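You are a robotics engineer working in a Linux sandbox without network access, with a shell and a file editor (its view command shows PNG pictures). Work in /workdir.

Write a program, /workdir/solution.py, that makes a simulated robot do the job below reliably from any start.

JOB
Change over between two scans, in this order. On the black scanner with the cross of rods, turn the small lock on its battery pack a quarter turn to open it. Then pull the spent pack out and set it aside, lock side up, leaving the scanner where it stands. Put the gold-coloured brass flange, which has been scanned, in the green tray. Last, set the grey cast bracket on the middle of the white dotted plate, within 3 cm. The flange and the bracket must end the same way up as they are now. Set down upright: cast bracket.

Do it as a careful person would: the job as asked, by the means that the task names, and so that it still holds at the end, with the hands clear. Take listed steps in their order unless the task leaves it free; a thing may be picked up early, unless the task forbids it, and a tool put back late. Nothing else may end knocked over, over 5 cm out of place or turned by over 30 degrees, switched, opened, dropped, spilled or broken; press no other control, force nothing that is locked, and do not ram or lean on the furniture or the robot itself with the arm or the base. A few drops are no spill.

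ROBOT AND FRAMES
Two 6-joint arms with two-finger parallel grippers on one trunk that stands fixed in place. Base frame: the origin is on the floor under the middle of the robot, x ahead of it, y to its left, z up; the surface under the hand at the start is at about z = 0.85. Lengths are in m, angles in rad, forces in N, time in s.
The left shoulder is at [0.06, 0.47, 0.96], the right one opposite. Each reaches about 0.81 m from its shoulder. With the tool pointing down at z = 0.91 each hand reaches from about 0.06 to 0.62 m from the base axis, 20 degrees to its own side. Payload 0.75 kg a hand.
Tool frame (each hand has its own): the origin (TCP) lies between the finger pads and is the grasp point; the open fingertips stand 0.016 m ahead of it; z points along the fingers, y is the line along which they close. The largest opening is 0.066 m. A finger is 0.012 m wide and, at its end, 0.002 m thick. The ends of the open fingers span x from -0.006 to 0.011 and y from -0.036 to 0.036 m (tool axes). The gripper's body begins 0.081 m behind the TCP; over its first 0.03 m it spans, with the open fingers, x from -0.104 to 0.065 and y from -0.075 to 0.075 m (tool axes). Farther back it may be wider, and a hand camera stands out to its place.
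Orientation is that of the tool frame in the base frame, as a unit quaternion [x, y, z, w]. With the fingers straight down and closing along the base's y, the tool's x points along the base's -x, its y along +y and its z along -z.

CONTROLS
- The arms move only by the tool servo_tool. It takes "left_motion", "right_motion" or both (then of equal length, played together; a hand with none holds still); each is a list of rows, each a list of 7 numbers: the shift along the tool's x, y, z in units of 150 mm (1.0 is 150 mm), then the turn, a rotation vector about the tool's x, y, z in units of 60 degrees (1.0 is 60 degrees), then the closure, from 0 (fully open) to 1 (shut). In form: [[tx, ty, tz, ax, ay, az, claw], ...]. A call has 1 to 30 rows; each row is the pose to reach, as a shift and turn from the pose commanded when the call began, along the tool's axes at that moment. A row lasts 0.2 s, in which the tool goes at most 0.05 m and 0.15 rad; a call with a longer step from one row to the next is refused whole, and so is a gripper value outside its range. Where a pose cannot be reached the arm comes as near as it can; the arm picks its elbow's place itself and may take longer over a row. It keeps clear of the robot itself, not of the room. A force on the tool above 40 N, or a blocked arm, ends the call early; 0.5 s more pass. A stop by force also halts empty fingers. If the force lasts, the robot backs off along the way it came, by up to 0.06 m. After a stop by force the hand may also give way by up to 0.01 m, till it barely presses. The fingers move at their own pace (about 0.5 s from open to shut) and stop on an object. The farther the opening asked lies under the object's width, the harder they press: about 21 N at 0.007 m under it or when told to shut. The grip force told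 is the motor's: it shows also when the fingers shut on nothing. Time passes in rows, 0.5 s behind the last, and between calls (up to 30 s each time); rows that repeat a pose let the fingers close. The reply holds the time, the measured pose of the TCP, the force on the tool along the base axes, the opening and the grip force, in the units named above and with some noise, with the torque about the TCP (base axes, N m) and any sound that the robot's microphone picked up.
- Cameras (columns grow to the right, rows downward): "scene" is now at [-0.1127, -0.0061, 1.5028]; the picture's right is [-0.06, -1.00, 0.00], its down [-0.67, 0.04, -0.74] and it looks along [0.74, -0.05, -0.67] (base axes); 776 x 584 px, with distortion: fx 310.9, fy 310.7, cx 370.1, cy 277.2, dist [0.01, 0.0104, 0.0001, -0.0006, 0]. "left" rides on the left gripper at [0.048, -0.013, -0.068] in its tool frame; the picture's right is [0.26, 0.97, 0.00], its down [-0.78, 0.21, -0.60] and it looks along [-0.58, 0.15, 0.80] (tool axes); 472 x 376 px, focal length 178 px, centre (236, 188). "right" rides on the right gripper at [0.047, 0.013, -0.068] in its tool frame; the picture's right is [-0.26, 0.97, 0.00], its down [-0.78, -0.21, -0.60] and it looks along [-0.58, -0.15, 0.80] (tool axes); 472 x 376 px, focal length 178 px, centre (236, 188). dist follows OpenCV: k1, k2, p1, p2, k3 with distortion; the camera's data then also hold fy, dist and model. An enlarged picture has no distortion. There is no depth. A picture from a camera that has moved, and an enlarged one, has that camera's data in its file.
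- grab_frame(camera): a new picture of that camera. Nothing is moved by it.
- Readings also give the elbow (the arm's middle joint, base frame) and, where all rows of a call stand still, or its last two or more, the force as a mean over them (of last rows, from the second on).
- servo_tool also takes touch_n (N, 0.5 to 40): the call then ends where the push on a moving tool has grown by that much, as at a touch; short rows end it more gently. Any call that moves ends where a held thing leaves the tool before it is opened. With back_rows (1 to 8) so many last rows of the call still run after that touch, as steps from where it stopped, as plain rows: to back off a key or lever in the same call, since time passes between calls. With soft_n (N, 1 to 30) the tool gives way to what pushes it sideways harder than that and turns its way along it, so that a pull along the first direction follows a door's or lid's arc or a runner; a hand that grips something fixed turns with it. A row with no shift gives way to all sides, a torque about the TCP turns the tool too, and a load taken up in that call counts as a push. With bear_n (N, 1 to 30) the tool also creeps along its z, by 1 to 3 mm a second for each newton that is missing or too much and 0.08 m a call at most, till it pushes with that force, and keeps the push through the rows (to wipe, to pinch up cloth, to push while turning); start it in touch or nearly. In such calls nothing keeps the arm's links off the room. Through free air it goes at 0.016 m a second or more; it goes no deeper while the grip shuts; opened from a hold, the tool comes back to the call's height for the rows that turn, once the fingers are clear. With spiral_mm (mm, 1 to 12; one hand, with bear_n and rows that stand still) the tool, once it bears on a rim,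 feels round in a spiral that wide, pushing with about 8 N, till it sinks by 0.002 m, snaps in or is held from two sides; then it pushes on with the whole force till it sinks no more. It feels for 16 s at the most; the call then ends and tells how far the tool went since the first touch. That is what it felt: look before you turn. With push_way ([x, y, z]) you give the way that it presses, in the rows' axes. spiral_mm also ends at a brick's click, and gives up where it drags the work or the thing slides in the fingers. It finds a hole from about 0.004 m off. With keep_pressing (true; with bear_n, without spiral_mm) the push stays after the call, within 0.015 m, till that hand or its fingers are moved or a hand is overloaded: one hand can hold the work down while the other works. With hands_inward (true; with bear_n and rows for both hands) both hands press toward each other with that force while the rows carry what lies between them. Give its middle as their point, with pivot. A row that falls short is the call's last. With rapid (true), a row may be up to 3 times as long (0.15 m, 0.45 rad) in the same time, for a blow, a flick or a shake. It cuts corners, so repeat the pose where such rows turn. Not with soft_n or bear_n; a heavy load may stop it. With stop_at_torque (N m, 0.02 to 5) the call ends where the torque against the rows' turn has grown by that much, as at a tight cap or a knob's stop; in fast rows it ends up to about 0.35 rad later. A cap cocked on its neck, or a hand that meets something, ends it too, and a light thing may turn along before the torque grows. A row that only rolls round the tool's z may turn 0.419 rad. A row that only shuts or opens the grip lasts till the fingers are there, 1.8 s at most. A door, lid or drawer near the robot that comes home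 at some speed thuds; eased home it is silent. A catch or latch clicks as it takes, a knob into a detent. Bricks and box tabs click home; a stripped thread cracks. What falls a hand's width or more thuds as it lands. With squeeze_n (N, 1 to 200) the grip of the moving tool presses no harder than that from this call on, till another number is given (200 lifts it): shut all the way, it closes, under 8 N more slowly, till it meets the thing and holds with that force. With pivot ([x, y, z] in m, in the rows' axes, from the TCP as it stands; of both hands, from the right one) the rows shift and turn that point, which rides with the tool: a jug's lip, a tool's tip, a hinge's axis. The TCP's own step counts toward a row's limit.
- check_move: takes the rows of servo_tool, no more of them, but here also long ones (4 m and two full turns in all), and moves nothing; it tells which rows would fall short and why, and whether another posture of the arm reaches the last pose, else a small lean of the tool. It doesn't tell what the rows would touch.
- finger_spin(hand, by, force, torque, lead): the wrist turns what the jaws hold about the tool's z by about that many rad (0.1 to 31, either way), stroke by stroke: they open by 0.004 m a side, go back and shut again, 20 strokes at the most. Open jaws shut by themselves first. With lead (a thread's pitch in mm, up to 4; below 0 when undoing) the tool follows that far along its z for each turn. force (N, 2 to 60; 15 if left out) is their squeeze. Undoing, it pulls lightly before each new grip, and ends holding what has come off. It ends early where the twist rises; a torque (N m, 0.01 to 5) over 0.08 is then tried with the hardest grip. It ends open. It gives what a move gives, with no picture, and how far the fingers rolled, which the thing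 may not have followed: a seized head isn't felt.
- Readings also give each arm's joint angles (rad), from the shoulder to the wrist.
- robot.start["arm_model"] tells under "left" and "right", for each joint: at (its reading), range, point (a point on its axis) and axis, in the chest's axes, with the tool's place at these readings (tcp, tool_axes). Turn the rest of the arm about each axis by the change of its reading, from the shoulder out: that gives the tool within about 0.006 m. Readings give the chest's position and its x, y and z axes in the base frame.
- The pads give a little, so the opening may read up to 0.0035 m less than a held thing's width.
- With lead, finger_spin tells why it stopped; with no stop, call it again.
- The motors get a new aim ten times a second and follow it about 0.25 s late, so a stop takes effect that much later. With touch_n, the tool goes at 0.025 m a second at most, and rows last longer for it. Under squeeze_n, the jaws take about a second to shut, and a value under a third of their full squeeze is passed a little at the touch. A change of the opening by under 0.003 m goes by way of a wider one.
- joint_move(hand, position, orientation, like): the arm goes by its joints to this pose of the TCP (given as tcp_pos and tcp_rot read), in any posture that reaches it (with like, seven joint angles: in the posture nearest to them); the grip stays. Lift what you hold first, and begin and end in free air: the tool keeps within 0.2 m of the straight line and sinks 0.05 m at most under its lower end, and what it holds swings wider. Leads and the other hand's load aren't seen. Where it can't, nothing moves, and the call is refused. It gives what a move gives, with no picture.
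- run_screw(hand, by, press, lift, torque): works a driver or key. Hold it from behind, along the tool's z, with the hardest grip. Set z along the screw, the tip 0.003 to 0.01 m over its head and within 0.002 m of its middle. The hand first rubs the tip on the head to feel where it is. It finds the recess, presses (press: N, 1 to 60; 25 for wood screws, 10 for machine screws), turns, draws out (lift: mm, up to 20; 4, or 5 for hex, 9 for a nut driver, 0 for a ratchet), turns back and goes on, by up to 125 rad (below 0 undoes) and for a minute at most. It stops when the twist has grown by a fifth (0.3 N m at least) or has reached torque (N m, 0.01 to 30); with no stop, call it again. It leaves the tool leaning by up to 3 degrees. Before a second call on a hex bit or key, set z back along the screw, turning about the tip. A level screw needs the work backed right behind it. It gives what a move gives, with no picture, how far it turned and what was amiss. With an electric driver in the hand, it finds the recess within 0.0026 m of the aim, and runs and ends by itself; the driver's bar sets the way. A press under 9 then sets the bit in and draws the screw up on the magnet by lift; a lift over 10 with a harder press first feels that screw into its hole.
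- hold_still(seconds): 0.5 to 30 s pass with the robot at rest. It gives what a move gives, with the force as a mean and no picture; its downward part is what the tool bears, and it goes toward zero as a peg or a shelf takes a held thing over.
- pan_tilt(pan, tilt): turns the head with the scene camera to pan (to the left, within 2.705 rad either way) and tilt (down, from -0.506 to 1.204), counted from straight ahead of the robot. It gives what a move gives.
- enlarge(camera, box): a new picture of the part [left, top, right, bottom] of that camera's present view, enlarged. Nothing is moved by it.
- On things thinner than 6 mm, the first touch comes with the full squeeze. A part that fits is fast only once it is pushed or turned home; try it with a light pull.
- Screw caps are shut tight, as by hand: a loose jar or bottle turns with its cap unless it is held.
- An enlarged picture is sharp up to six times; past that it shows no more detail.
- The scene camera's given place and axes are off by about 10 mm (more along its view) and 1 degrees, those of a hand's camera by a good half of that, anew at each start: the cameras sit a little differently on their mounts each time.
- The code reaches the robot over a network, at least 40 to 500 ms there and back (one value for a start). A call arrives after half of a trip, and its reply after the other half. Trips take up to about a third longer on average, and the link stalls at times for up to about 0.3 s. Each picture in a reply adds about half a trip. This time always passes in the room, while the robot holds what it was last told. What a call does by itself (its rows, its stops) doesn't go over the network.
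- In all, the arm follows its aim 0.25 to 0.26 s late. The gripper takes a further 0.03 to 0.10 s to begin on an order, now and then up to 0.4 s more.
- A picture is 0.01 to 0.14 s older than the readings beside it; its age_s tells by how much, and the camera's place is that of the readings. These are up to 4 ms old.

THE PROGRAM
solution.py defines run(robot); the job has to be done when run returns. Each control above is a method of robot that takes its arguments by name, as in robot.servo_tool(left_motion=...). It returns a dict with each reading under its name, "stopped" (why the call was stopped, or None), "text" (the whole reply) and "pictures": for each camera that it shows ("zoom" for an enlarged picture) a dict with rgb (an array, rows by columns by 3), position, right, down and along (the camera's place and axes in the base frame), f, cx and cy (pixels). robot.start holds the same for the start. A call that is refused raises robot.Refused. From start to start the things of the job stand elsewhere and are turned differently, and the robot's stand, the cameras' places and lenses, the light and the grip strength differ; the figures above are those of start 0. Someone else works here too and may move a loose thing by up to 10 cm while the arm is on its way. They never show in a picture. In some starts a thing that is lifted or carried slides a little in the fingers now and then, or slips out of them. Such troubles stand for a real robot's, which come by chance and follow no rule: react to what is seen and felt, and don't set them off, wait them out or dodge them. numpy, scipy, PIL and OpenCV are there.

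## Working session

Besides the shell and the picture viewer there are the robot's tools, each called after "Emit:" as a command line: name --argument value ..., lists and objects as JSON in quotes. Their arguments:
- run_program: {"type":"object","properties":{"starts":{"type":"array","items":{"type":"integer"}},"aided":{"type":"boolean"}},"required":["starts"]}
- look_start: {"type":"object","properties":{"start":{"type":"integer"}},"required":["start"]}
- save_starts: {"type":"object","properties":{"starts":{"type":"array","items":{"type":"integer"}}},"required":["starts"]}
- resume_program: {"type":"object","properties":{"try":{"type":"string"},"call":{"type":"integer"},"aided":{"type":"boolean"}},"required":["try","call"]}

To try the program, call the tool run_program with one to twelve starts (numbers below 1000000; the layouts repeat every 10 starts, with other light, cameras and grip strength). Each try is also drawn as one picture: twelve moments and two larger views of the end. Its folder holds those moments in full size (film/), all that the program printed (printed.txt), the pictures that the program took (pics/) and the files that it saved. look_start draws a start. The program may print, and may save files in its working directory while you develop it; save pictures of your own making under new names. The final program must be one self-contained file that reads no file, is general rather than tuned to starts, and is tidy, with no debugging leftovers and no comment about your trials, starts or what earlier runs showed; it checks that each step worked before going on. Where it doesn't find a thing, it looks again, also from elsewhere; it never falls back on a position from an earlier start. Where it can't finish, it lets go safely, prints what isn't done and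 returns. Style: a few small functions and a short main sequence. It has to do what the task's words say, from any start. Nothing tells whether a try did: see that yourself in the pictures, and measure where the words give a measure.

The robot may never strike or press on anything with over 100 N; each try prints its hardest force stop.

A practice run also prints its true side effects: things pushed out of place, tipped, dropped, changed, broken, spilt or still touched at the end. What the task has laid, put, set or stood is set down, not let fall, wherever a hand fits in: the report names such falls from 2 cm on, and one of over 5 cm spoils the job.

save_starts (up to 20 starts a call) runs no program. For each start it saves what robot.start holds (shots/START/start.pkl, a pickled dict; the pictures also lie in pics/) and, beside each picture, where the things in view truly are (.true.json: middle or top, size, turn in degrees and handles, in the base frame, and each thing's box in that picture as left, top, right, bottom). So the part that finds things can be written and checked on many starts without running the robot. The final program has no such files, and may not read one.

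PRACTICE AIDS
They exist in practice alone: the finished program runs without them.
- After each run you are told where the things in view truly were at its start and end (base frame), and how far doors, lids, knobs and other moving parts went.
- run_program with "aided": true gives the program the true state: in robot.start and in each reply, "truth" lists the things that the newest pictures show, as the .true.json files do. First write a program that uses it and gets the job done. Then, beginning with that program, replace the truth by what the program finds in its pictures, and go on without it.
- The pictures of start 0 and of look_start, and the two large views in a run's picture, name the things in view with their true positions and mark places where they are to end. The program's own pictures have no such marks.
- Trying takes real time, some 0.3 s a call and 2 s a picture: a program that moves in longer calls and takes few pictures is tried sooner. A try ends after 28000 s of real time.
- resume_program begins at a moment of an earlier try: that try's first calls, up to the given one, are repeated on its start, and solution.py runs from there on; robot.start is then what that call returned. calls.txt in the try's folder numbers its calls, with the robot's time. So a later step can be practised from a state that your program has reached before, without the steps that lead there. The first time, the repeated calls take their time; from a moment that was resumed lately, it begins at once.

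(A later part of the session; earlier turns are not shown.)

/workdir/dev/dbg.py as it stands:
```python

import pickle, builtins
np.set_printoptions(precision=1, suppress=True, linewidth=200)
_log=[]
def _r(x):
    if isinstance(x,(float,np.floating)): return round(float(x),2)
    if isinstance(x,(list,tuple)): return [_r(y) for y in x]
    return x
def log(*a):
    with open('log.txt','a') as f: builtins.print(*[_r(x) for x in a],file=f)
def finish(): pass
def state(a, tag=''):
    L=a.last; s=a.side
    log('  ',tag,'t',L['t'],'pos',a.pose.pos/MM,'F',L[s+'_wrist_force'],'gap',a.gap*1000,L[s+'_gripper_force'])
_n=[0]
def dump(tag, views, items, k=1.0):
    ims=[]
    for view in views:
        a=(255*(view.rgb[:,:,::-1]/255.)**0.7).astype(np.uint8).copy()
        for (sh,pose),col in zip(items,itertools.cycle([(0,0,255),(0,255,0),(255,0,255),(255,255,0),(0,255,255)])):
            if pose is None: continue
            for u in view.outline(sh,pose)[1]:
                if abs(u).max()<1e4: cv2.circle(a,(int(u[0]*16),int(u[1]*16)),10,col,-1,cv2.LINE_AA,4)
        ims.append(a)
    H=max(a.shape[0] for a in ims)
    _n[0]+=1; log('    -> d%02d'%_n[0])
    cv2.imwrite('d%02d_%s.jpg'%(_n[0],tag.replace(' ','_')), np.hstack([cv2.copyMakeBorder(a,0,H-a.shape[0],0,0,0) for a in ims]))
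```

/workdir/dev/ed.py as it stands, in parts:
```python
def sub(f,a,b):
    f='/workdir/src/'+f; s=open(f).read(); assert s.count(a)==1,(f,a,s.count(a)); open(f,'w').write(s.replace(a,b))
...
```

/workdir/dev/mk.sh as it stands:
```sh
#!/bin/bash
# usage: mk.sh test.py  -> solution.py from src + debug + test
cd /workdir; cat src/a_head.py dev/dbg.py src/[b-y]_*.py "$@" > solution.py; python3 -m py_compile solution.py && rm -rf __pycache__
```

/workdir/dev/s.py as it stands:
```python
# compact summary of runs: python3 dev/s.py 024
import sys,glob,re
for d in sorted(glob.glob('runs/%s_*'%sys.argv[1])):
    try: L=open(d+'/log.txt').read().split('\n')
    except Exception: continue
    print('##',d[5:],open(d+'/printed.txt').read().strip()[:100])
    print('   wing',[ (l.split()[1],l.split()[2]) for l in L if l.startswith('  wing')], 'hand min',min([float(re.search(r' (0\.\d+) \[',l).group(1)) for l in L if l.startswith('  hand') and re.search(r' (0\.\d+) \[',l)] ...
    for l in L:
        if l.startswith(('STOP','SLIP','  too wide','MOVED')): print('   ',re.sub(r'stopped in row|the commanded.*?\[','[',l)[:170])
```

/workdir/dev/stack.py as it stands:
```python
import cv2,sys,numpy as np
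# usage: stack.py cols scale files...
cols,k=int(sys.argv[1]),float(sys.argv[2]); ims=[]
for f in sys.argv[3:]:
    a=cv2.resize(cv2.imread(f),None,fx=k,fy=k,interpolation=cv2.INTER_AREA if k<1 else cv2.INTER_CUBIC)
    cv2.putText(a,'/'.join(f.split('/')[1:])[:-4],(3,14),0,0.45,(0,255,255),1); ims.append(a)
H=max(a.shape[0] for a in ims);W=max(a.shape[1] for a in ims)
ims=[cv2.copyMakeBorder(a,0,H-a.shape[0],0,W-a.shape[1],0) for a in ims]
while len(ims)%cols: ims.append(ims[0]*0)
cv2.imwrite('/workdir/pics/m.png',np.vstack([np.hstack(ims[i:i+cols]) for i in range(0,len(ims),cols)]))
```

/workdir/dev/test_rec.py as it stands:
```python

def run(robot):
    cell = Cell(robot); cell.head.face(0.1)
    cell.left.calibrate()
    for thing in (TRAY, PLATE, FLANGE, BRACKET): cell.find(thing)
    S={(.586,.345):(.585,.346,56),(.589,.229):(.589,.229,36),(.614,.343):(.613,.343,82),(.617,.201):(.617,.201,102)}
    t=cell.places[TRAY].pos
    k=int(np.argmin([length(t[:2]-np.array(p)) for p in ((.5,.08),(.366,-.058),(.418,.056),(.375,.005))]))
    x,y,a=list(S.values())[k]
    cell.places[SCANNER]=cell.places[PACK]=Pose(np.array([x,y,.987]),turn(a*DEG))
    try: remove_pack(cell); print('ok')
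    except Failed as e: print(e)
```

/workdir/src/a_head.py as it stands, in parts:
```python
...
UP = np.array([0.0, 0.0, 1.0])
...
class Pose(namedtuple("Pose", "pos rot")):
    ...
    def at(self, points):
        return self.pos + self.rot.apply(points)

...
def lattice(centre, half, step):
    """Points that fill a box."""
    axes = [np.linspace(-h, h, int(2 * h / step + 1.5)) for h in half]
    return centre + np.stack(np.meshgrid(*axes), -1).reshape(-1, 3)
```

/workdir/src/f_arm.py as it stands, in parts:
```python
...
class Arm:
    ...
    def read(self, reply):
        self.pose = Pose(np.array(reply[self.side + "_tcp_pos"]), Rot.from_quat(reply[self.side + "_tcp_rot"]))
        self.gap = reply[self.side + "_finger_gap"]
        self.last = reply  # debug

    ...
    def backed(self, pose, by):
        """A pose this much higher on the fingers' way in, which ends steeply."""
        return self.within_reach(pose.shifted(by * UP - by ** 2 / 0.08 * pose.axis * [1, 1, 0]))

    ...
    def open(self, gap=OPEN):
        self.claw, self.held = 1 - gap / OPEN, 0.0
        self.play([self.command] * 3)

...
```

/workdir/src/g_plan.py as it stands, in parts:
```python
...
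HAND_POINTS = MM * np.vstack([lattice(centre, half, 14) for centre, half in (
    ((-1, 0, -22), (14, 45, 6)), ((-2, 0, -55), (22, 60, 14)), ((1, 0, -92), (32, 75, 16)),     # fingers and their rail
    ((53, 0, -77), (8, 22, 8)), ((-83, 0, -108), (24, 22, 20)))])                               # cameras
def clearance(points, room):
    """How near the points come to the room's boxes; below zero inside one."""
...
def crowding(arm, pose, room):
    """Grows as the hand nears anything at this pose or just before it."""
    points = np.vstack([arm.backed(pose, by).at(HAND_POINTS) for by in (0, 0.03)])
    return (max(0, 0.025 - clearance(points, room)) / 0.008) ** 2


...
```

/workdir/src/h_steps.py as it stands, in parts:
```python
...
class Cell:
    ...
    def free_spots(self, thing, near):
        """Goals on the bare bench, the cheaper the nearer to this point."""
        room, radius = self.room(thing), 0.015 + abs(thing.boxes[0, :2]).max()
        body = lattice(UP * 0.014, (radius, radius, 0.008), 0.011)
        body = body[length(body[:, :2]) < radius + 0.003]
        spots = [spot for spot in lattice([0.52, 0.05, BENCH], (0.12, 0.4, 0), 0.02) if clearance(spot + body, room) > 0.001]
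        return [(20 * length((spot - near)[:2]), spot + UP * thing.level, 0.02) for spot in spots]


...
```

```bash
cd /workdir && cat dev/ed.py && python3 - <<'E'
exec(open('dev/ed.py').read())
sub('g_plan.py','''    points = np.vstack([arm.backed(pose, by).at(HAND_POINTS) for by in (0, 0.03)])
    return (max(0, 0.025 - clearance(points, room)) / 0.008) ** 2
''','''    gap = clearance(np.vstack([arm.backed(pose, by).at(HAND_POINTS) for by in (0, 0.03)]), room)
    return (max(0, 0.025 - gap) / 0.008) ** 2 if gap > -0.012 else np.inf
''')
E
timeout 500 python3 dev/t1.py 2>&1 | grep -v "^    put" | cut -c1-150
```

```text
def sub(f,a,b):
    f='/workdir/src/'+f; s=open(f).read(); assert s.count(a)==1,(f,a,s.count(a)); open(f,'w').write(s.replace(a,b))
def between(f,a,b,new):
    f='/workdir/src/'+f; s=open(f).read(); i=s.index(a); j=s.index(b,i) if b else len(s); open(f,'w').write(s[:i]+new+s[j:])
--- 0
plan pinch 15.8 [32.0, -17.1, -1] [1.8, 8.3, 4.3]
plan grip battery pack 14.6 ['left', 39.0, -4.0, 36.0, 12.0, 586.6]
carry battery pack 5.9 [500. 270. 880.] rise 195.0 clear 26.3
plan grip flange 10.9 ['right', 51.0, 40.0, 40.0, 36.1, 456.2]
carry flange 7.6 [420.6  91.7 854. ] rise 60.0 clear 11.6
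plan grip bracket 1.7 ['right', 27.0, 174.0, 8.0, 44.3, 475.7]
carry bracket 0.7 [540. -90. 866.] rise 20.0 clear 44.3
--- 1
plan pinch 0.9 [16.0, -0.2, -1] [35.2, 44.1, 30.0]
plan grip battery pack 4.4 ['left', 18.0, -6.0, 50.0, 34.4, 534.8]
carry battery pack 3.2 [460. 370. 880.] rise 135.0 clear 24.6
plan grip flange 9.0 ['right', 39.0, 40.0, 40.0, 41.5, 492.3]
carry flange 7.5 [355.9 107.5 854. ] rise 60.0 clear 13.5
plan grip bracket 1.6 ['right', 27.0, -63.0, 8.0, 44.3, 475.1]
carry bracket 0.7 [540. -90. 866.] rise 20.0 clear 44.3
--- 2
plan pinch 1.2 [20.0, -2.9, 1] [44.9, 45.6, 54.8]
plan grip battery pack 3.0 ['left', 18.0, -12.0, 36.0, 34.4, 539.6]
carry battery pack 2.8 [500. 290. 880.] rise 135.0 clear 29.7
plan grip flange 4.3 ['right', 36.0, 40.0, 40.0, 42.3, 449.2]
carry flange 3.0 [388.1  53.4 854. ] rise 60.0 clear 18.4
plan grip bracket 0.6 ['right', 18.0, 61.0, 8.0, 47.4, 365.4]
carry bracket 0.5 [ 540. -190.  866.] rise 20.0 clear 47.4
--- 3
plan pinch 0.7 [14.0, -3.4, 1] [49.9, 48.9, 52.1]
plan grip battery pack 2.9 ['left', 12.0, -41.0, 36.0, 36.2, 541.8]
carry battery pack 2.9 [460. 370. 880.] rise 135.0 clear 24.9
plan grip flange 13.3 ['right', 48.0, 40.0, 40.0, 31.6, 464.6]
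carry flange 10.5 [458.9  78.7 854. ] rise 60.0 clear 7.4
plan grip bracket 1.6 ['right', 27.0, -66.0, 8.0, 44.3, 501.0]
carry bracket 0.7 [540. -90. 866.] rise 20.0 clear 44.3
--- 4
plan pinch 1.6 [22.0, -14.5, 1] [43.6, 42.1, 45.8]
plan grip battery pack 4.1 ['left', 21.0, -57.0, 36.0, 30.5, 554.5]
carry battery pack 3.2 [460. 250. 880.] rise 135.0 clear 20.7
plan grip flange 0.8 ['right', 21.0, 40.0, 40.0, 48.4, 501.3]
carry flange 0.9 [366. -58. 854.] rise 60.0 clear 28.9
plan grip bracket 0.8 ['right', 18.0, -91.0, 8.0, 40.0, 424.8]
carry bracket 1.4 [ 540. -190.  866.] rise 50.0 clear 47.4
--- 5
plan pinch 2.8 [32.0, -15.8, 1] [35.6, 43.9, 38.9]
plan grip battery pack 5.2 ['left', 33.0, 12.0, 36.0, 29.0, 560.7]
carry battery pack 2.9 [500. 170. 880.] rise 135.0 clear 21.9
plan grip flange 1.6 ['right', 24.0, 40.0, 40.0, 47.4, 490.6]
carry flange 1.5 [366.2 -23.7 854. ] rise 60.0 clear 31.0
plan grip bracket 0.7 ['right', 18.0, 116.0, 8.0, 47.4, 385.4]
carry bracket 0.5 [ 540. -190.  866.] rise 20.0 clear 47.4
--- 6
plan pinch 2.8 [32.0, -0.8, 1] [35.7, 37.7, 49.1]
plan grip battery pack 4.1 ['left', 30.0, 0.0, 36.0, 30.2, 545.8]
carry battery pack 2.8 [560. 290. 880.] rise 135.0 clear 35.2
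plan grip flange 15.0 ['right', 39.0, 40.0, 40.0, 34.0, 505.7]
carry flange 12.3 [440. -10. 850.] rise 34.0 clear 41.5
plan grip flange 5.3 ['left', 42.0, -49.6, 40.0, 35.1, 480.0]
carry flange 3.9 [586.1 102.1 854. ] rise 60.0 clear 19.3
plan grip bracket 2.0 ['right', 30.0, 148.0, 8.0, 43.2, 506.3]
carry bracket 0.7 [ 590. -140.  866.] rise 20.0 clear 43.2
--- 7
plan pinch 7.4 [46.0, -10.5, 1] [22.7, 30.4, 31.8]
plan grip battery pack 8.4 ['left', 51.0, 5.0, 36.0, 21.2, 565.8]
carry battery pack 2.9 [600. 170. 880.] rise 135.0 clear 22.2
plan grip flange 4.1 ['right', 36.0, 20.0, 40.0, 42.8, 405.3]
carry flange 2.9 [516.1 -58.3 854. ] rise 60.0 clear 20.1
plan grip bracket 0.6 ['right', 18.0, 84.0, 8.0, 47.4, 341.5]
carry bracket 0.5 [ 540. -290.  866.] rise 20.0 clear 47.4
--- 8
plan pinch 0.6 [12.0, -5.2, 1] [49.5, 50.6, 52.9]
plan grip battery pack 3.1 ['left', 12.0, -47.0, 36.0, 36.2, 538.2]
carry battery pack 3.1 [440. 350. 880.] rise 135.0 clear 23.3
plan grip flange 8.3 ['right', 42.0, 40.0, 40.0, 40.2, 429.9]
carry flange 6.2 [544.3 -23.4 854. ] rise 60.0 clear 15.1
plan grip bracket 0.5 ['right', 18.0, 12.0, 8.0, 47.4, 286.5]
carry bracket 0.5 [ 540. -190.  866.] rise 20.0 clear 47.4
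--- 9
plan pinch 1.8 [24.0, -7.6, 1] [42.0, 43.2, 54.1]
plan grip battery pack 3.7 ['left', 21.0, -11.0, 36.0, 33.4, 548.7]
carry battery pack 3.1 [500. 330. 880.] rise 135.0 clear 21.7
plan grip flange 14.5 ['right', 45.0, 20.0, 40.0, 18.9, 482.9]
carry flange 11.6 [390.5 102.4 854. ] rise 70.0 clear 7.1
plan grip bracket 1.5 ['right', 27.0, -2.0, 8.0, 44.3, 411.3]
carry bracket 0.7 [540. -90. 866.] rise 20.0 clear 44.3
```

```bash
cd /workdir && dev/mk.sh dev/test_rec.py && ls; ls tries 2>/dev/null | tail -12
```

```text
dev
pics
runs
shots
solution.py
src
start0
```

Emit:
resume_program --try "026_start73" --call 82

```text
start 73: the program ran to its end; ended at 372 s after 74 calls; force stops 2, the hardest at 40 N; side effects: none; picture: runs/027_start73/film.png
truly, at the start (base frame, m): scanner battery lock middle [0.586, 0.345, 0.992], turned to 0.0 degrees (shut 0.0, open 90.0); laser scanner middle [0.616, 0.32, 0.939], turned 49.0 degrees; brass flange middle [0.54, -0.09, 0.886], turned 0.0 degrees; pass tray top [0.503, 0.097, 0.854], turned -177.0 degrees; cast bracket middle [0.374, -0.142, 0.882], turned -66.0 degrees; calibration plate middle [0.54, -0.09, 0.858], turned 0.0 degrees; upright monitor middle [0.54, 0.662, 1.185], turned -1.0 degrees; scan button middle [0.622, -0.6, 0.904], slid to -0.0 (shut 0.0, open 0.003); clear button middle [0.622, -0.645, 0.904], slid to -0.0 (shut 0.0, open 0.003)
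truly, at the end (base frame, m): scanner battery lock middle [0.526, 0.095, 0.889], turned to 87.6 degrees (shut 0.0, open 90.0); laser scanner middle [0.617, 0.325, 0.939], turned 56.0 degrees; brass flange middle [0.54, -0.09, 0.886], turned 0.0 degrees; pass tray top [0.494, 0.08, 0.854], turned -172.0 degrees; cast bracket middle [0.374, -0.142, 0.882], turned -66.0 degrees; calibration plate middle [0.54, -0.09, 0.858], turned 0.0 degrees
truly, parts that move: scanner battery lock turns from 0 (shut) to 90 (open) degrees: 0 at the start, 0 to 87.8 on the way, 87.6 at the end; scan button slides from 0 (shut) to 3 (open) mm: -0 at the start, -0 to -0 on the way, -0 at the end; clear button slides from 0 (shut) to 3 (open) mm: -0 at the start, -0 to -0 on the way, -0 at the end; mode dial turns from -55 (shut) to 55 (open) degrees: -55 at the start, -55 to -55 on the way, -55 at the end; print button slides from 0 (shut) to 3 (open) mm: -0 at the start, -0 to -0 on the way, -0 at the end; light button slides from 0 (shut) to 3 (open) mm: -0 at the start, -0 to -0 on the way, -0 at the end
ok
```

```bash
cd /workdir && cat dev/l.sh; grep -v "^    ->" runs/027_start73/log.txt | cut -c1-170 | head -120
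```

```text
#!/bin/bash
# short log of a run
grep -v -- '    ->' /workdir/runs/$1*/log.txt | grep -v '^  settle' | cut -c1-170; cat /workdir/runs/$1*/printed.txt
fingers left 0.79
mount left [-6.5  5.6 -9.7] [-0.4 -0.2  0.8]
  head tray 0.7 [477.6  85.8 840.5] 7.06 tilt 1.89
  head plate 0.54 [513.6 -82.5 837.8] -0.23 tilt 1.68
  head plate 0.29 [490.3 -98.3 838.4] 89.14 tilt 2.38
  head flange 0.71 [513.9 -82.8 854.2] 59.88 tilt 2.2
  head bracket 0.63 [ 355.3 -136.5  832.5] -65.78 tilt 3.57
  head tray 0.69 [477.5  85.8 840.7] 7.1 tilt 1.9
  head plate 0.54 [513.  -82.4 838.5] -0.2 tilt 1.72
  head flange 0.71 [513.8 -82.7 854.3] 59.92 tilt 2.19
  head bracket 0.63 [ 355.5 -136.5  832.2] -65.8 tilt 3.57
  head battery pack 0.09 [585.5 347.3 987.3] 56.02 tilt 6.25
  head battery pack 0.32 [568.2 280.4 879.5] -76.97 tilt 17.32
  head battery pack 0.29 [479.6 244.  873.2] -100.24 tilt 15.27
  head battery pack 0.27 [496.7 231.9 872.4] 65.85 tilt 3.97
  head battery pack 0.69 [491.5 218.8 855.6] 3.24 tilt 89.31
  head battery pack 0.58 [471.3 225.7 855.5] -173.98 tilt 89.25
  head battery pack 0.46 [496.7 247.6 859.4] -126.89 tilt 98.2
plan grip battery pack 22.93 ['left', 45.0, 74.3, 50.0, -1.63, 541.79]
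  head battery pack 0.34 [491.  218.3 856.1] 23.0 tilt 88.69
  hand battery pack 0.69 [511.6 207.7 868.8] 133.64 lean [-55.   16.1   0. ] off [ 20.1 -11.2  13.2]
plan grip battery pack 23.26 ['left', 45.0, 72.0, 50.0, -1.34, 559.59]
  settle [0.6 0.2 0. ] [0.4 0.  1.3]
  hand battery pack 0.71 [511.2 207.3 868.1] -171.03 lean [-55.1  15.9   0. ] off [-0.4 -0.4 -0.7]
  settle [-1.2  0.2  0.3] [-0.3  0.3 -0.2]
  settle [ 4.1 -1.1 11.8] [-0.9 -2.7  1. ]
   gripped t 302.7 pos [506.9 213.2 885. ] F [3.5, -5.6, 24.3] gap 49.6 26.0
   lifted t 304.9 pos [501.5 215.2 888.2] F [-19.3, 21.0, 0.2] gap 49.6 25.5
carry battery pack 10.02 [520.  90. 880.] rise 80.0 clear 13.21
  settle [-0.6 -0.6  1.6] [-0.3 -0.2 -0. ]
STOP stopped in row 26 (left hand): the force on the tool passed its limit at 40 N (the reading [-13.8, 10.4, -3.2] 49.6 [498.9 172.5 954.2] 0.45
STOP stopped in row 14 (left hand): the force on the tool passed its limit at 40 N (the reading [-12.9, 10.7, -6.6] 49.6 [494.9 179.4 962.9] 0.45
  carried [ 4.8 -1.8 17.5]
  settle [ 0.4 -2.3 -0.2] [-0.4 -0.4  0. ]
  lowered [ 3.  -2.4 -5.7] [0.7, -3.5, 12.6]
  lowered [ 3.3 -2.5 -6. ] [1.4, -1.9, 15.2]
   opened t 361.8 pos [507.2  79.2 883.1] F [-3.5, 4.8, -0.1] gap 66.1 0.1
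  hand battery pack 0.69 [525.8  89.2 888.1] 178.83 lean [ 0.9  2.4 -0. ] off [ 5.8 -0.8  8.1]
```

View /workdir/runs/027_start73/film.png

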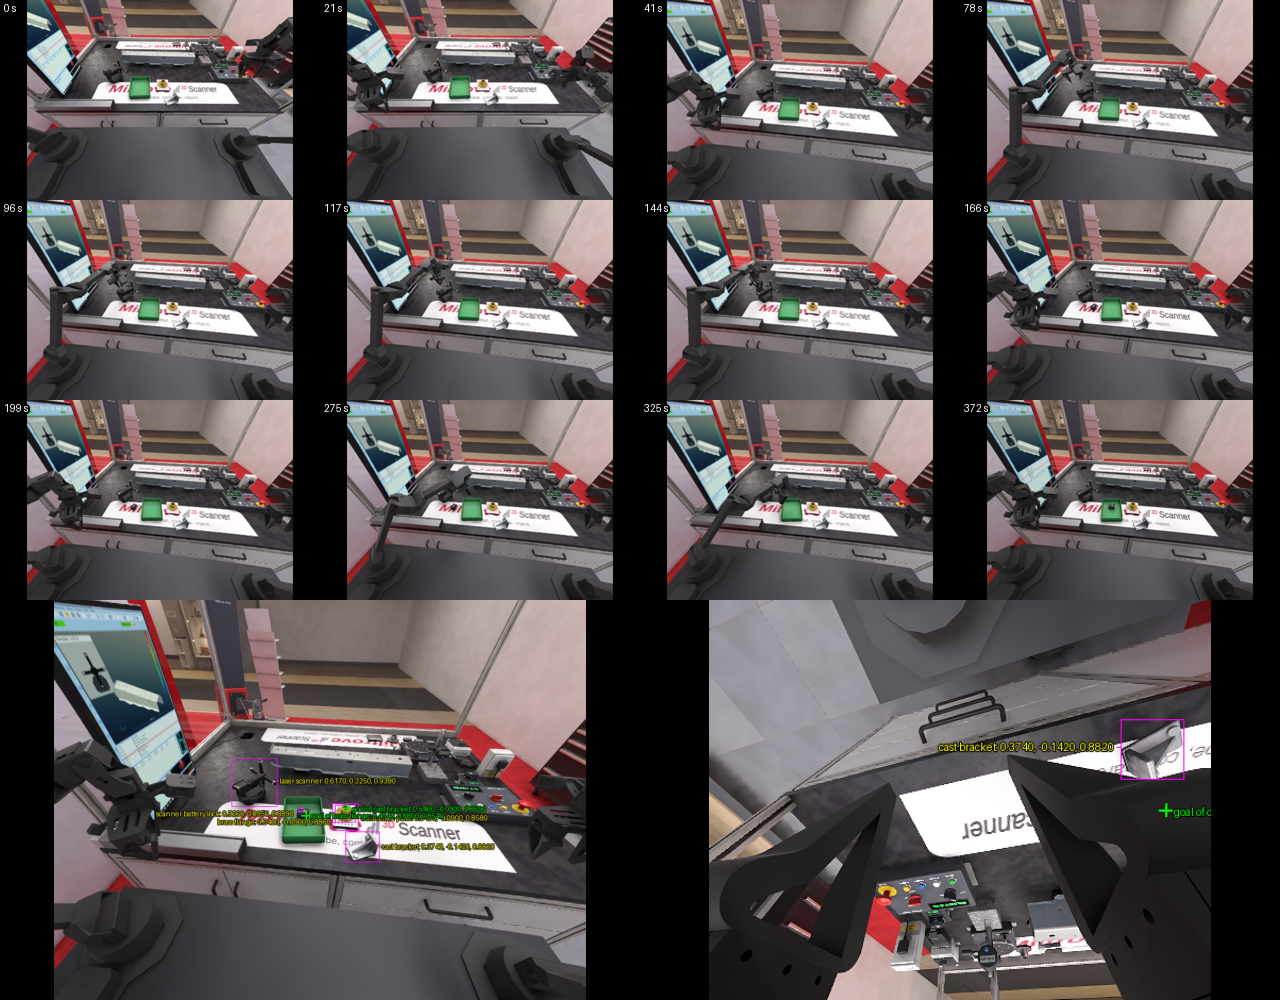

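```bash
cd /workdir && python3 - <<'E'
exec(open('dev/ed.py').read())
sub('h_steps.py','lattice(UP * 0.014, (radius, radius, 0.008), 0.011)','lattice(UP * 0.013, (radius, radius, 0.011), 0.011)')
E
dev/mk.sh dev/test_rec.py
```

```text
(no output)
```

Emit:
resume_program --try "026_start72" --call 84

```text
start 72: the program ran to its end; ended at 304 s after 57 calls; force stops 0; side effects: none; picture: runs/028_start72/film.png
truly, at the start (base frame, m): scanner battery lock middle [0.614, 0.343, 0.992], turned to 0.0 degrees (shut 0.0, open 90.0); laser scanner middle [0.653, 0.334, 0.939], turned 78.0 degrees; brass flange middle [0.54, -0.19, 0.886], turned 0.0 degrees; pass tray top [0.418, 0.056, 0.854], turned 5.0 degrees; cast bracket middle [0.365, -0.224, 0.882], turned 61.0 degrees; calibration plate middle [0.54, -0.19, 0.858], turned 0.0 degrees; upright monitor middle [0.54, 0.561, 1.185], turned 0.0 degrees; parts tray middle [0.418, 0.056, 0.872], turned 5.0 degrees
truly, at the end (base frame, m): scanner battery lock middle [0.504, 0.287, 0.885], turned to 90.0 degrees (shut 0.0, open 90.0); laser scanner middle [0.652, 0.338, 0.939], turned 82.0 degrees; brass flange middle [0.54, -0.19, 0.886], turned 0.0 degrees; pass tray top [0.418, 0.056, 0.854], turned 5.0 degrees; cast bracket middle [0.365, -0.224, 0.882], turned 61.0 degrees; calibration plate middle [0.54, -0.19, 0.858], turned 0.0 degrees; upright monitor middle [0.54, 0.561, 1.185], turned 0.0 degrees
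truly, parts that move: scanner battery lock turns from 0 (shut) to 90 (open) degrees: 0 at the start, 0 to 90 on the way, 90 at the end; scan button slides from 0 (shut) to 3 (open) mm: -0 at the start, -0 to -0 on the way, -0 at the end; clear button slides from 0 (shut) to 3 (open) mm: -0 at the start, -0 to -0 on the way, -0 at the end
ok
```

Emit:
resume_program --try "026_start74" --call 81

```text
start 74: the program ran to its end; ended at 250 s after 37 calls; force stops 0; side effects: scanner/cap tipped; picture: runs/029_start74/film.png
truly, at the start (base frame, m): scanner battery lock middle [0.589, 0.229, 0.992], turned to 0.0 degrees (shut 0.0, open 90.0); laser scanner middle [0.611, 0.196, 0.939], turned 33.0 degrees; brass flange middle [0.54, -0.19, 0.886], turned 0.0 degrees; pass tray top [0.366, -0.058, 0.854], turned -97.0 degrees; cast bracket middle [0.356, -0.239, 0.882], turned -91.0 degrees; calibration plate middle [0.54, -0.19, 0.858], turned 0.0 degrees; parts tray middle [0.366, -0.058, 0.872], turned -97.0 degrees; upright monitor middle [0.54, 0.561, 1.185], turned 0.0 degrees
truly, at the end (base frame, m): scanner battery lock middle [0.522, 0.167, 0.868], turned to 90.0 degrees (shut 0.0, open 90.0); laser scanner middle [0.612, 0.198, 0.939], turned 36.0 degrees; brass flange middle [0.54, -0.19, 0.886], turned 0.0 degrees; pass tray top [0.366, -0.058, 0.854], turned -97.0 degrees; cast bracket middle [0.356, -0.239, 0.882], turned -91.0 degrees; calibration plate middle [0.54, -0.19, 0.858], turned 0.0 degrees; upright monitor middle [0.54, 0.561, 1.185], turned 0.0 degrees
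truly, parts that move: scanner battery lock turns from 0 (shut) to 90 (open) degrees: 0 at the start, 0 to 90 on the way, 90 at the end; scan button slides from 0 (shut) to 3 (open) mm: -0 at the start, -0 to -0 on the way, -0 at the end
the battery pack is out of reach
```

Emit:
resume_program --try "026_start55" --call 85

```text
start 55: the program ran to its end; ended at 247 s after 55 calls; force stops 0; side effects: none; picture: runs/030_start55/film.png
truly, at the start (base frame, m): scanner battery lock middle [0.617, 0.201, 0.992], turned to 0.0 degrees (shut 0.0, open 90.0); laser scanner middle [0.656, 0.209, 0.939], turned 102.0 degrees; brass flange middle [0.54, -0.19, 0.886], turned 0.0 degrees; pass tray top [0.375, 0.005, 0.854], turned -107.0 degrees; cast bracket middle [0.333, -0.206, 0.882], turned 116.0 degrees; calibration plate middle [0.54, -0.19, 0.858], turned 0.0 degrees; upright monitor middle [0.54, 0.561, 1.185], turned 0.0 degrees; parts tray middle [0.375, 0.005, 0.872], turned -107.0 degrees
truly, at the end (base frame, m): scanner battery lock middle [0.504, 0.169, 0.885], turned to 90.0 degrees (shut 0.0, open 90.0); laser scanner middle [0.656, 0.209, 0.939], turned 102.0 degrees; brass flange middle [0.54, -0.19, 0.886], turned 0.0 degrees; pass tray top [0.375, 0.005, 0.854], turned -107.0 degrees; cast bracket middle [0.333, -0.206, 0.882], turned 116.0 degrees; calibration plate middle [0.54, -0.19, 0.858], turned 0.0 degrees; upright monitor middle [0.54, 0.561, 1.185], turned 0.0 degrees
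truly, parts that move: scanner battery lock turns from 0 (shut) to 90 (open) degrees: 0 at the start, 0 to 90 on the way, 90 at the end; clear button slides from 0 (shut) to 3 (open) mm: -0 at the start, -0 to -0 on the way, -0 at the end
ok
```

```bash
cd /workdir && dev/mk.sh
```

```text
(no output)
```

Emit:
run_program --starts '[80,86,87,89]'

```text
start 80: the program ran to its end; ended at 364 s after 171 calls; force stops 0; side effects: none; picture: runs/031_start80/film.png
truly, at the start (base frame, m): scanner battery lock middle [0.692, 0.276, 0.992], turned to 0.0 degrees (shut 0.0, open 90.0); laser scanner middle [0.652, 0.279, 0.939], turned -94.0 degrees; brass flange middle [0.54, -0.09, 0.886], turned 0.0 degrees; pass tray top [0.395, 0.114, 0.854], turned 167.0 degrees; cast bracket middle [0.376, -0.219, 0.882], turned 174.0 degrees; calibration plate middle [0.54, -0.09, 0.858], turned 0.0 degrees; upright monitor middle [0.54, 0.661, 1.185], turned 0.0 degrees; parts tray middle [0.395, 0.114, 0.872], turned 167.0 degrees
truly, at the end (base frame, m): scanner battery lock middle [0.507, 0.27, 0.885], turned to 90.0 degrees (shut 0.0, open 90.0); laser scanner middle [0.653, 0.275, 0.939], turned -90.0 degrees; brass flange middle [0.432, 0.099, 0.874], turned 16.0 degrees; pass tray top [0.395, 0.114, 0.854], turned 168.0 degrees; cast bracket middle [0.542, -0.089, 0.898], turned 39.0 degrees; calibration plate middle [0.54, -0.09, 0.858], turned 0.0 degrees; parts tray middle [0.395, 0.114, 0.872], turned 168.0 degrees
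truly, parts that move: scanner battery lock turns from 0 (shut) to 90 (open) degrees: 0 at the start, 0 to 90 on the way, 90 at the end; scan button slides from 0 (shut) to 3 (open) mm: -0 at the start, -0 to -0 on the way, -0 at the end; mode dial turns from -55 (shut) to 55 (open) degrees: -55 at the start, -55 to -55 on the way, -55 at the end; light button slides from 0 (shut) to 3 (open) mm: -0 at the start, -0 to -0 on the way, -0 at the end; clear button slides from 0 (shut) to 3 (open) mm: -0 at the start, -0 to -0 on the way, -0 at the end; print button slides from 0 (shut) to 3 (open) mm: -0 at the start, -0 to -0 on the way, -0 at the end; cell top drawer slides from 0 (shut) to 400 (open) mm: 0 at the start, 0 to 0 on the way, 0 at the end
The change-over is done.

start 86: the simulator could not run this start; take another

start 87: the program ran to its end; ended at 279 s after 155 calls; force stops 0; side effects: none; picture: runs/031_start87/film.png
truly, at the start (base frame, m): scanner battery lock middle [0.712, 0.226, 0.992], turned to 0.0 degrees (shut 0.0, open 90.0); laser scanner middle [0.752, 0.229, 0.939], turned 95.0 degrees; brass flange middle [0.54, -0.29, 0.886], turned 0.0 degrees; pass tray top [0.525, -0.045, 0.854], turned -34.0 degrees; cast bracket middle [0.339, -0.253, 0.882], turned 84.0 degrees; calibration plate middle [0.54, -0.29, 0.858], turned 0.0 degrees; upright monitor middle [0.54, 0.461, 1.185], turned 0.0 degrees; parts tray middle [0.525, -0.045, 0.872], turned -34.0 degrees
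truly, at the end (base frame, m): scanner battery lock middle [0.602, 0.163, 0.885], turned to 89.4 degrees (shut 0.0, open 90.0); laser scanner middle [0.751, 0.226, 0.939], turned 98.0 degrees; brass flange middle [0.518, -0.049, 0.874], turned 27.0 degrees; pass tray top [0.526, -0.044, 0.854], turned -34.0 degrees; cast bracket middle [0.545, -0.288, 0.898], turned 19.0 degrees; calibration plate middle [0.54, -0.29, 0.858], turned 0.0 degrees; upright monitor middle [0.54, 0.461, 1.185], turned 0.0 degrees
truly, parts that move: scanner battery lock turns from 0 (shut) to 90 (open) degrees: 0 at the start, 0 to 89.5 on the way, 89.4 at the end
The change-over is done.

start 89: the program ran to its end; ended at 308 s after 158 calls; force stops 0; side effects: none; picture: runs/031_start89/film.png
truly, at the start (base frame, m): scanner battery lock middle [0.622, 0.292, 0.992], turned to 0.0 degrees (shut 0.0, open 90.0); laser scanner middle [0.661, 0.284, 0.939], turned 79.0 degrees; brass flange middle [0.54, -0.09, 0.886], turned 0.0 degrees; pass tray top [0.414, 0.144, 0.854], turned 41.0 degrees; cast bracket middle [0.425, -0.195, 0.882], turned -2.0 degrees; calibration plate middle [0.54, -0.09, 0.858], turned 0.0 degrees; upright monitor middle [0.54, 0.661, 1.185], turned 0.0 degrees; parts tray middle [0.414, 0.144, 0.872], turned 41.0 degrees
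truly, at the end (base frame, m): scanner battery lock middle [0.503, 0.343, 0.885], turned to 90.0 degrees (shut 0.0, open 90.0); laser scanner middle [0.662, 0.288, 0.939], turned 81.0 degrees; brass flange middle [0.397, 0.108, 0.874], turned 65.0 degrees; pass tray top [0.415, 0.144, 0.854], turned 41.0 degrees; cast bracket middle [0.546, -0.089, 0.898], turned 40.0 degrees; calibration plate middle [0.54, -0.09, 0.858], turned 0.0 degrees; parts tray middle [0.415, 0.144, 0.872], turned 41.0 degrees; battery pack middle [0.493, 0.339, 0.865], turned 112.0 degrees
truly, parts that move: scanner battery lock turns from 0 (shut) to 90 (open) degrees: 0 at the start, 0 to 90 on the way, 90 at the end; scan button slides from 0 (shut) to 3 (open) mm: -0 at the start, -0 to -0 on the way, -0 at the end; clear button slides from 0 (shut) to 3 (open) mm: -0 at the start, -0 to -0 on the way, -0 at the end; print button slides from 0 (shut) to 3 (open) mm: -0 at the start, -0 to -0 on the way, -0 at the end; mode dial turns from -55 (shut) to 55 (open) degrees: -55 at the start, -55 to -55 on the way, -55 at the end; light button slides from 0 (shut) to 3 (open) mm: -0 at the start, -0 to -0 on the way, -0 at the end; cell top drawer slides from 0 (shut) to 400 (open) mm: 0 at the start, 0 to 0 on the way, 0 at the end
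The change-over is done.
```

```bash
cd /workdir && ls runs | tail -6 && head -c 300 solution.py && echo && grep -c "def run" solution.py && python3 dev/s.py 031 | cut -c1-200
```

```text
028_start72
029_start74
030_start55
031_start80
031_start87
031_start89
"""Change-over between two scans: unlock and remove the scanner's battery pack,
put the brass flange in the green tray, set the cast bracket on the dotted plate.

Things are found by fitting edge models to pictures: roughly with the head camera,
then exactly with a hand camera that is first calibrat
1
## 031_start80 The change-over is done.
   wing [('0.5', '0.66'), ('0.62', '89.6')] hand min 0.47 takes ['batt', 'flan', 'brac']
## 031_start87 The change-over is done.
   wing [('0.61', '1.6'), ('0.72', '89.47')] hand min 0.64 takes ['batt', 'flan', 'brac']
    STOP True [-5.0, 3.7, 3.6] 65.9 [590.  181.6 877.6] 1.48
## 031_start89 The change-over is done.
   wing [('0.51', '0.06'), ('0.66', '90.01')] hand min 0.64 takes ['batt', 'flan', 'brac']
```

View /workdir/runs/031_start80/film.png

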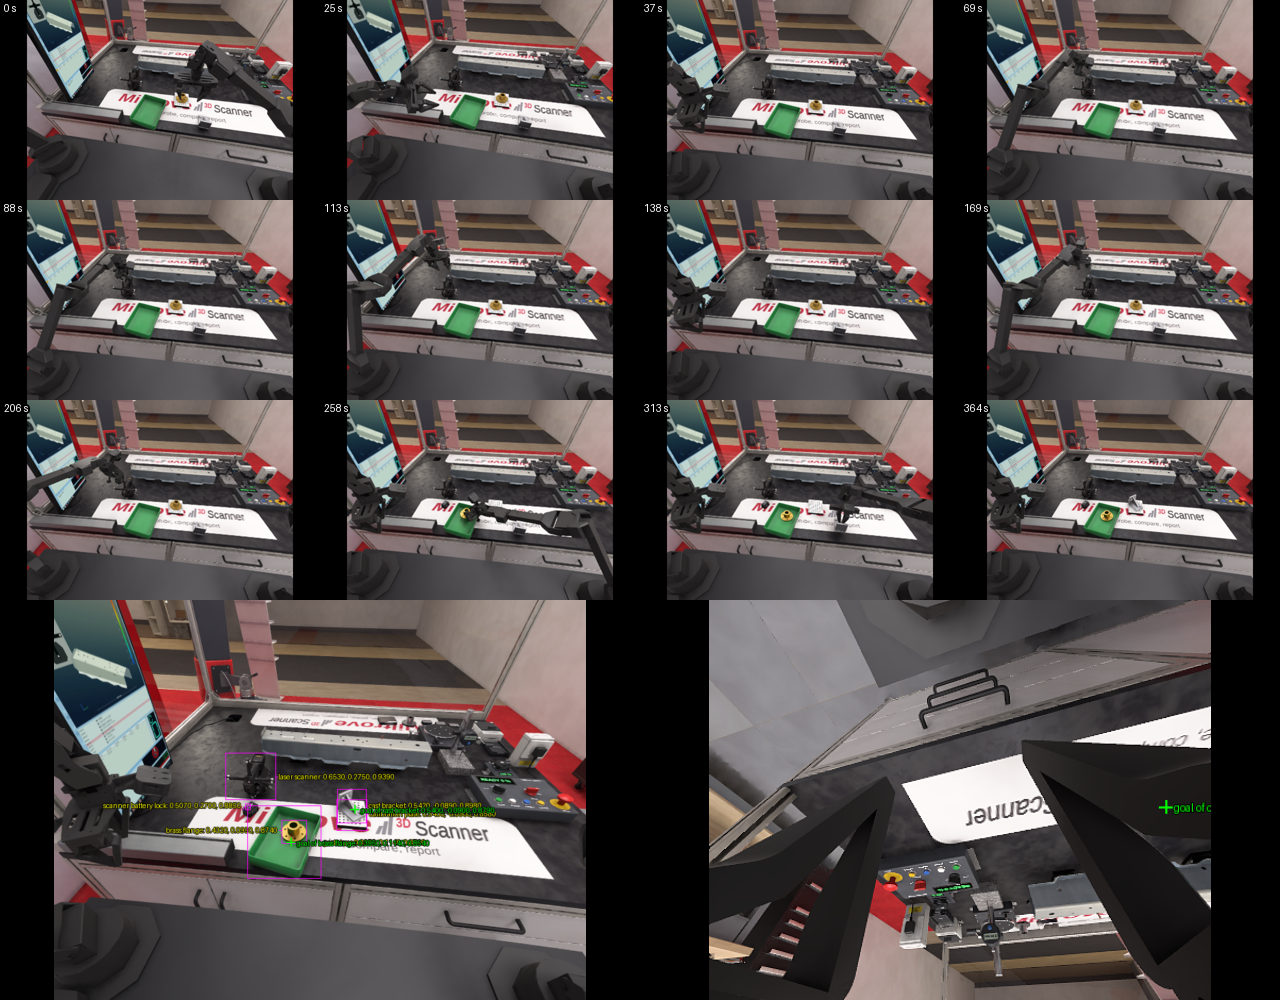

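```bash
cd /workdir && dev/l.sh 031_start80 | sed -n 1,60p; echo; dev/l.sh 031_start87 | grep -B8 -A4 STOP; grep -n -i "reach" runs/031_start87/calls.txt | head -5 | cut -c1-600
```

```text
===== getting ready 0.0 0.0
fingers left 0.71
mount left [-4.4 -7.3  8.2] [-0.   0.1  0.1]
fingers right 0.77
mount right [1.9 2.6 4.1] [0.3 0.2 0.6]
===== opening the lock 11.7 27.9
  head scanner 0.69 [687.9 286.2 994.8] -94.21 tilt 0.87
plan pinch 17.35 [34.0, -5.67, -1] [-1.38, 5.05, -0.06]
  head scanner 0.69 [688.4 286.4 994.3] -94.21 tilt 0.87
  hand scanner 0.58 [696.1 271.3 993.6] -90.47 lean [ 2.8  2.6 -0. ] off [ -3.8 -19.    6.5]
  head mount [-0.1  0.6  0.1]
plan pinch 15.35 [34.0, -27.12, -1] [3.71, 7.6, 6.11]
  hand scanner 0.67 [693.2 272.7 992.1] -89.92 lean [ 2.9  1.3 -0. ] off [-1.7  0.1  0.5]
  wing 0.5 0.66
   down t 88.4 pos [ 684.7  277.7 1012.6] F [-6.6, 2.1, 3.8] gap 17.3 0.0
   shut t 90.0 pos [ 684.6  277.8 1012.5] F [-25.7, 7.1, 0.4] gap 6.1 29.7
   turned t 99.4 pos [ 688.4  278.1 1015.9] F [23.5, -4.9, 15.7] gap 4.1 30.2
  hand scanner 0.59 [694.8 272.8 993. ] -85.29 lean [ 3.2  1.5 -0. ] off [ 1.8 -0.2  0.5]
  wing 0.62 89.6
===== setting the pack aside 104.4 34.5
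  head tray 0.62 [394.  117.4 854.9] 167.15 tilt 0.97
  head plate 0.53 [534.6 -88.4 853.7] -0.56 tilt 0.18
  head plate 0.43 [535.8 -88.8 852.7] 179.44 tilt 0.18
  head flange 0.66 [533.9 -88.4 870.8] -0.43 tilt 0.97
  head bracket 0.68 [ 375.4 -218.7  847.8] 173.11 tilt 1.69
  head scanner 0.15 [691.  273.7 995.8] -85.8 tilt 1.56
  head scanner 0.73 [691.3 274.5 991.9] -90.35 tilt 0.62
plan grip battery pack 16.2 ['left', 42.0, -0.35, 36.0, 4.26, 579.45]
  head scanner 0.73 [691.4 274.5 991.9] -90.35 tilt 0.57
  hand scanner 0.53 [695.7 270.4 994.4] -86.1 lean [ 3.5  3.2 -0. ] off [-4.6 -3.9  5.3]
  head mount [-0.   0.7  0.1]
plan grip battery pack 16.77 ['left', 42.0, 4.0, 36.0, 4.26, 580.47]
  hand scanner 0.47 [694.  270.  991.7] -86.75 lean [ 3.6  2.9 -0. ] off [-0.8 -1.4  0.3]
   gripped t 186.1 pos [708.5 270.7 989.7] F [-14.4, 5.1, 1.0] gap 35.7 30.0
   lifted t 189.2 pos [ 707.   272.1 1007.5] F [-27.6, 11.8, -7.9] gap 35.7 29.3
carry battery pack 6.27 [500. 270. 880.] rise 208.74 clear 30.9
  carried [ 1.6 -0.6  8.9]
  lowered [ 6.2 -2.  -4.5] [-2.4, 1.7, 16.3]
  lowered [ 6.7 -1.6 -4.8] [7.0, -3.1, 21.1]
   opened t 219.1 pos [521.7 260.9 883.1] F [-5.8, 1.8, 4.6] gap 65.6 0.1
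  hand battery pack 0.58 [508.8 264.7 886.1] -113.38 lean [ 4.4  2.1 -0. ] off [ 5.8 -1.6  5.6]
===== putting the flange in the tray 226.5 34.5
  head tray 0.62 [394.6 116.9 855. ] 167.07 tilt 0.88
  head flange 0.66 [533.7 -88.9 871.7] -0.5 tilt 0.96
plan grip flange 14.02 ['right', 54.0, 39.5, 40.0, 38.73, 444.89]
  head flange 0.52 [531.9 -88.9 873.6] -0.56 tilt 0.51
  hand flange 0.74 [540.6 -96.4 860.2] -0.72 lean [ 0.3 -2.   0. ] off [  8.7  -7.4 -13.5]
  head mount [0.  1.  0.1]
plan grip flange 14.3 ['right', 54.0, 39.29, 40.0, 28.7, 448.33]
  hand flange 0.72 [541.9 -93.3 862.2] -0.63 lean [ 0.2 -2.1  0. ] off [-0.6  2.8 -0.1]
   gripped t 244.8 pos [539.1 -96.9 898.3] F [-2.9, -4.0, 5.3] gap 39.1 30.5
   lifted t 246.9 pos [533.7 -93.8 898.6] F [0.9, 4.4, -11.0] gap 39.1 29.7
carry flange 10.92 [439.   92.1 854. ] rise 60.0 clear 4.65
  carried [-0.2 -2.2 15.9]
  head tray 0.47 [401.5 115.2 847.4] 166.67 tilt 0.41
  head tray 0.52 [395.3 112.  856.8] 166.74 tilt 0.33
  head tray 0.37 [368.4 147.5 864.8] 76.72 tilt 0.23
  lowered [  1.1   2.  -13. ] [1.2, 2.5, 3.4]
  lowered [  1.6   1.8 -13.1] [3.9, 5.0, 7.9]
   opened t 267.0 pos [434.7  88.3 885.3] F [-0.6, -0.3, 0.1] gap 66.0 0.1

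  hand scanner 0.66 [711.4 223.8 985. ] 96.22 lean [ 0.2 -0.9  0. ] off [1.  2.6 0.7]
   gripped t 157.7 pos [696.6 222.2 982.7] F [-9.5, 3.7, 3.8] gap 35.1 31.1
   lifted t 159.5 pos [ 696.   222.7 1000.1] F [-13.1, 7.6, -8.3] gap 35.1 30.9
carry battery pack 2.83 [600. 170. 880.] rise 132.22 clear 23.34
  carried [ 2.   1.4 -2. ]
  lowered [ 3.4 -0.7 -8.3] [1.3, -1.2, 11.3]
  lowered [ 3.5 -0.7 -8.5] [-3.9, 3.2, 15.2]
   opened t 181.4 pos [591.1 178.4 882.7] F [2.3, -3.1, 0.7] gap 65.9 0.1
STOP True [-5.0, 3.7, 3.6] 65.9 [590.  181.6 877.6] 1.48
  hand battery pack 0.67 [609.3 172.7 885.7] 64.59 lean [-0.1  2.4  0. ] off [10.1  2.9  6.4]
===== putting the flange in the tray 190.4 28.8
  head tray 0.7 [532.9 -44.1 845.2] 146.51 tilt 0.58
  head flange 0.69 [ 542.4 -287.7  863.3] 0.2 tilt 0.52
```

```bash
cd /workdir && head -3 runs/031_start87/calls.txt | cut -c1-300; awk '/ 18[0-9]\.[0-9]/' runs/031_start87/calls.txt | cut -c1-500 | head; ls runs/031_start80 | head -40; ls runs/031_start87
```

```text
1 4.4 s servo_tool
2 8.6 s servo_tool
3 11.4 s servo_tool
87 181.4 s servo_tool
88 182.2 s servo_tool
89 185.2 s servo_tool
90 185.3 s grab_frame
91 185.4 s enlarge
calls.txt
d01_head_scanner.jpg
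d02_head_scanner.jpg
d03_hand_scanner.jpg
d04_hand_scanner.jpg
d05_wing.jpg
d06_hand_scanner.jpg
d07_wing.jpg
d08_head_tray.jpg
d09_head_plate.jpg
d10_head_plate.jpg
d11_head_flange.jpg
d12_head_bracket.jpg
d13_head_scanner.jpg
d14_head_scanner.jpg
d15_head_scanner.jpg
d16_hand_scanner.jpg
d17_hand_scanner.jpg
d18_hand_battery_pack.jpg
d19_head_tray.jpg
d20_head_flange.jpg
d21_head_flange.jpg
d22_hand_flange.jpg
d23_hand_flange.jpg
d24_head_tray.jpg
d25_head_tray.jpg
d26_head_tray.jpg
d27_hand_flange.jpg
d28_head_tray.jpg
d29_head_plate.jpg
d30_head_plate.jpg
d31_head_bracket.jpg
d32_head_bracket.jpg
d33_head_bracket.jpg
d34_hand_bracket.jpg
d35_hand_bracket.jpg
d36_head_plate.jpg
d37_hand_bracket.jpg
d38_head_plate.jpg
d39_head_plate.jpg
calls.txt
d01_head_scanner.jpg
d02_head_scanner.jpg
d03_hand_scanner.jpg
d04_hand_scanner.jpg
d05_wing.jpg
d06_hand_scanner.jpg
d07_wing.jpg
d08_head_tray.jpg
d09_head_plate.jpg
d10_head_plate.jpg
d11_head_flange.jpg
d12_head_bracket.jpg
d13_head_scanner.jpg
d14_head_scanner.jpg
d15_hand_scanner.jpg
d16_hand_scanner.jpg
d17_hand_battery_pack.jpg
d18_head_tray.jpg
d19_head_flange.jpg
d20_head_flange.jpg
d21_hand_flange.jpg
d22_hand_flange.jpg
d23_head_tray.jpg
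d24_hand_flange.jpg
d25_head_tray.jpg
d26_head_plate.jpg
d27_head_plate.jpg
d28_head_bracket.jpg
d29_head_bracket.jpg
d30_head_bracket.jpg
d31_hand_bracket.jpg
d32_hand_bracket.jpg
d33_head_plate.jpg
d34_hand_bracket.jpg
d35_head_plate.jpg
film
film.png
log.txt
pics
printed.txt
solution.py
```

```bash
cd /workdir && python3 dev/stack.py 1 1 runs/031_start80/d16_hand_scanner.jpg runs/031_start80/d17_hand_scanner.jpg; grep -h "hand scanner" runs/0[23]*_start?0/log.txt | cut -c1-100 | tail -30
```

```text
  hand scanner 0.58 [693.8 273.  992. ] -89.45 lean [ 2.5  2.1 -0. ] off [11.  14.1 -4. ]
  hand scanner 0.62 [693.3 272.3 992. ] -89.81 lean [ 2.7  2.3 -0. ] off [ 0.9 -2.2  1.2]
  hand scanner 0.61 [695.  273.9 992.7] -89.45 lean [ 2.6  2.4 -0. ] off [2.  1.1 0.6]
  hand scanner 0.58 [695.4 273.2 992.3] -90.21 lean [ 3.2  3.  -0. ] off [14.2  0.7 -5.9]
  hand scanner 0.54 [693.3 271.6 992.1] -90.41 lean [ 3.3  2.9 -0. ] off [-1.  -2.8  2. ]
  hand scanner 0.68 [695.1 272.3 994.4] -89.63 lean [ 2.7  1.4 -0. ] off [-9.3 -4.4  5.4]
  hand scanner 0.72 [693.1 272.3 993.1] -89.79 lean [ 2.5  1.1 -0. ] off [-1.3 -1.3  0.1]
  hand scanner 0.68 [694.9 275.  992.9] -89.72 lean [ 3.9  1.3 -0. ] off [ 1.9  2.4 -0.4]
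  hand scanner 0.61 [695.2 272.8 996.2] -90.9 lean [ 5.1  2.8 -0. ] off [-8.7 -5.2  6.8]
  hand scanner 0.58 [692.7 272.2 992.7] -90.98 lean [ 3.9  2.3 -0. ] off [-1.8 -1.9  0.5]
  hand scanner 0.7 [695.3 272.9 994.2] -89.51 lean [ 2.7  0.9 -0. ] off [-12.3  -4.9   7.4]
  hand scanner 0.72 [693.1 272.4 993. ] -89.9 lean [ 2.4  1.1 -0. ] off [-1.8 -2.   0.6]
  hand scanner 0.68 [694.9 273.3 993.1] -86.39 lean [ 4.1  1.6 -0. ] off [ 2.   0.7 -0.2]
  hand scanner 0.67 [693.5 269.1 995. ] -87.5 lean [ 4.5  2.2 -0. ] off [-11.2  -6.3   7. ]
  hand scanner 0.6 [693.8 270.2 992.4] -87.64 lean [ 4.1  2.5 -0. ] off [ 1.6 -1.6 -1. ]
  hand scanner 0.58 [696.1 271.3 993.6] -90.47 lean [ 2.8  2.6 -0. ] off [ -3.8 -19.    6.5]
  hand scanner 0.67 [693.2 272.7 992.1] -89.92 lean [ 2.9  1.3 -0. ] off [-1.7  0.1  0.5]
  hand scanner 0.59 [694.8 272.8 993. ] -85.29 lean [ 3.2  1.5 -0. ] off [ 1.8 -0.2  0.5]
  hand scanner 0.53 [695.7 270.4 994.4] -86.1 lean [ 3.5  3.2 -0. ] off [-4.6 -3.9  5.3]
  hand scanner 0.47 [694.  270.  991.7] -86.75 lean [ 3.6  2.9 -0. ] off [-0.8 -1.4  0.3]
```

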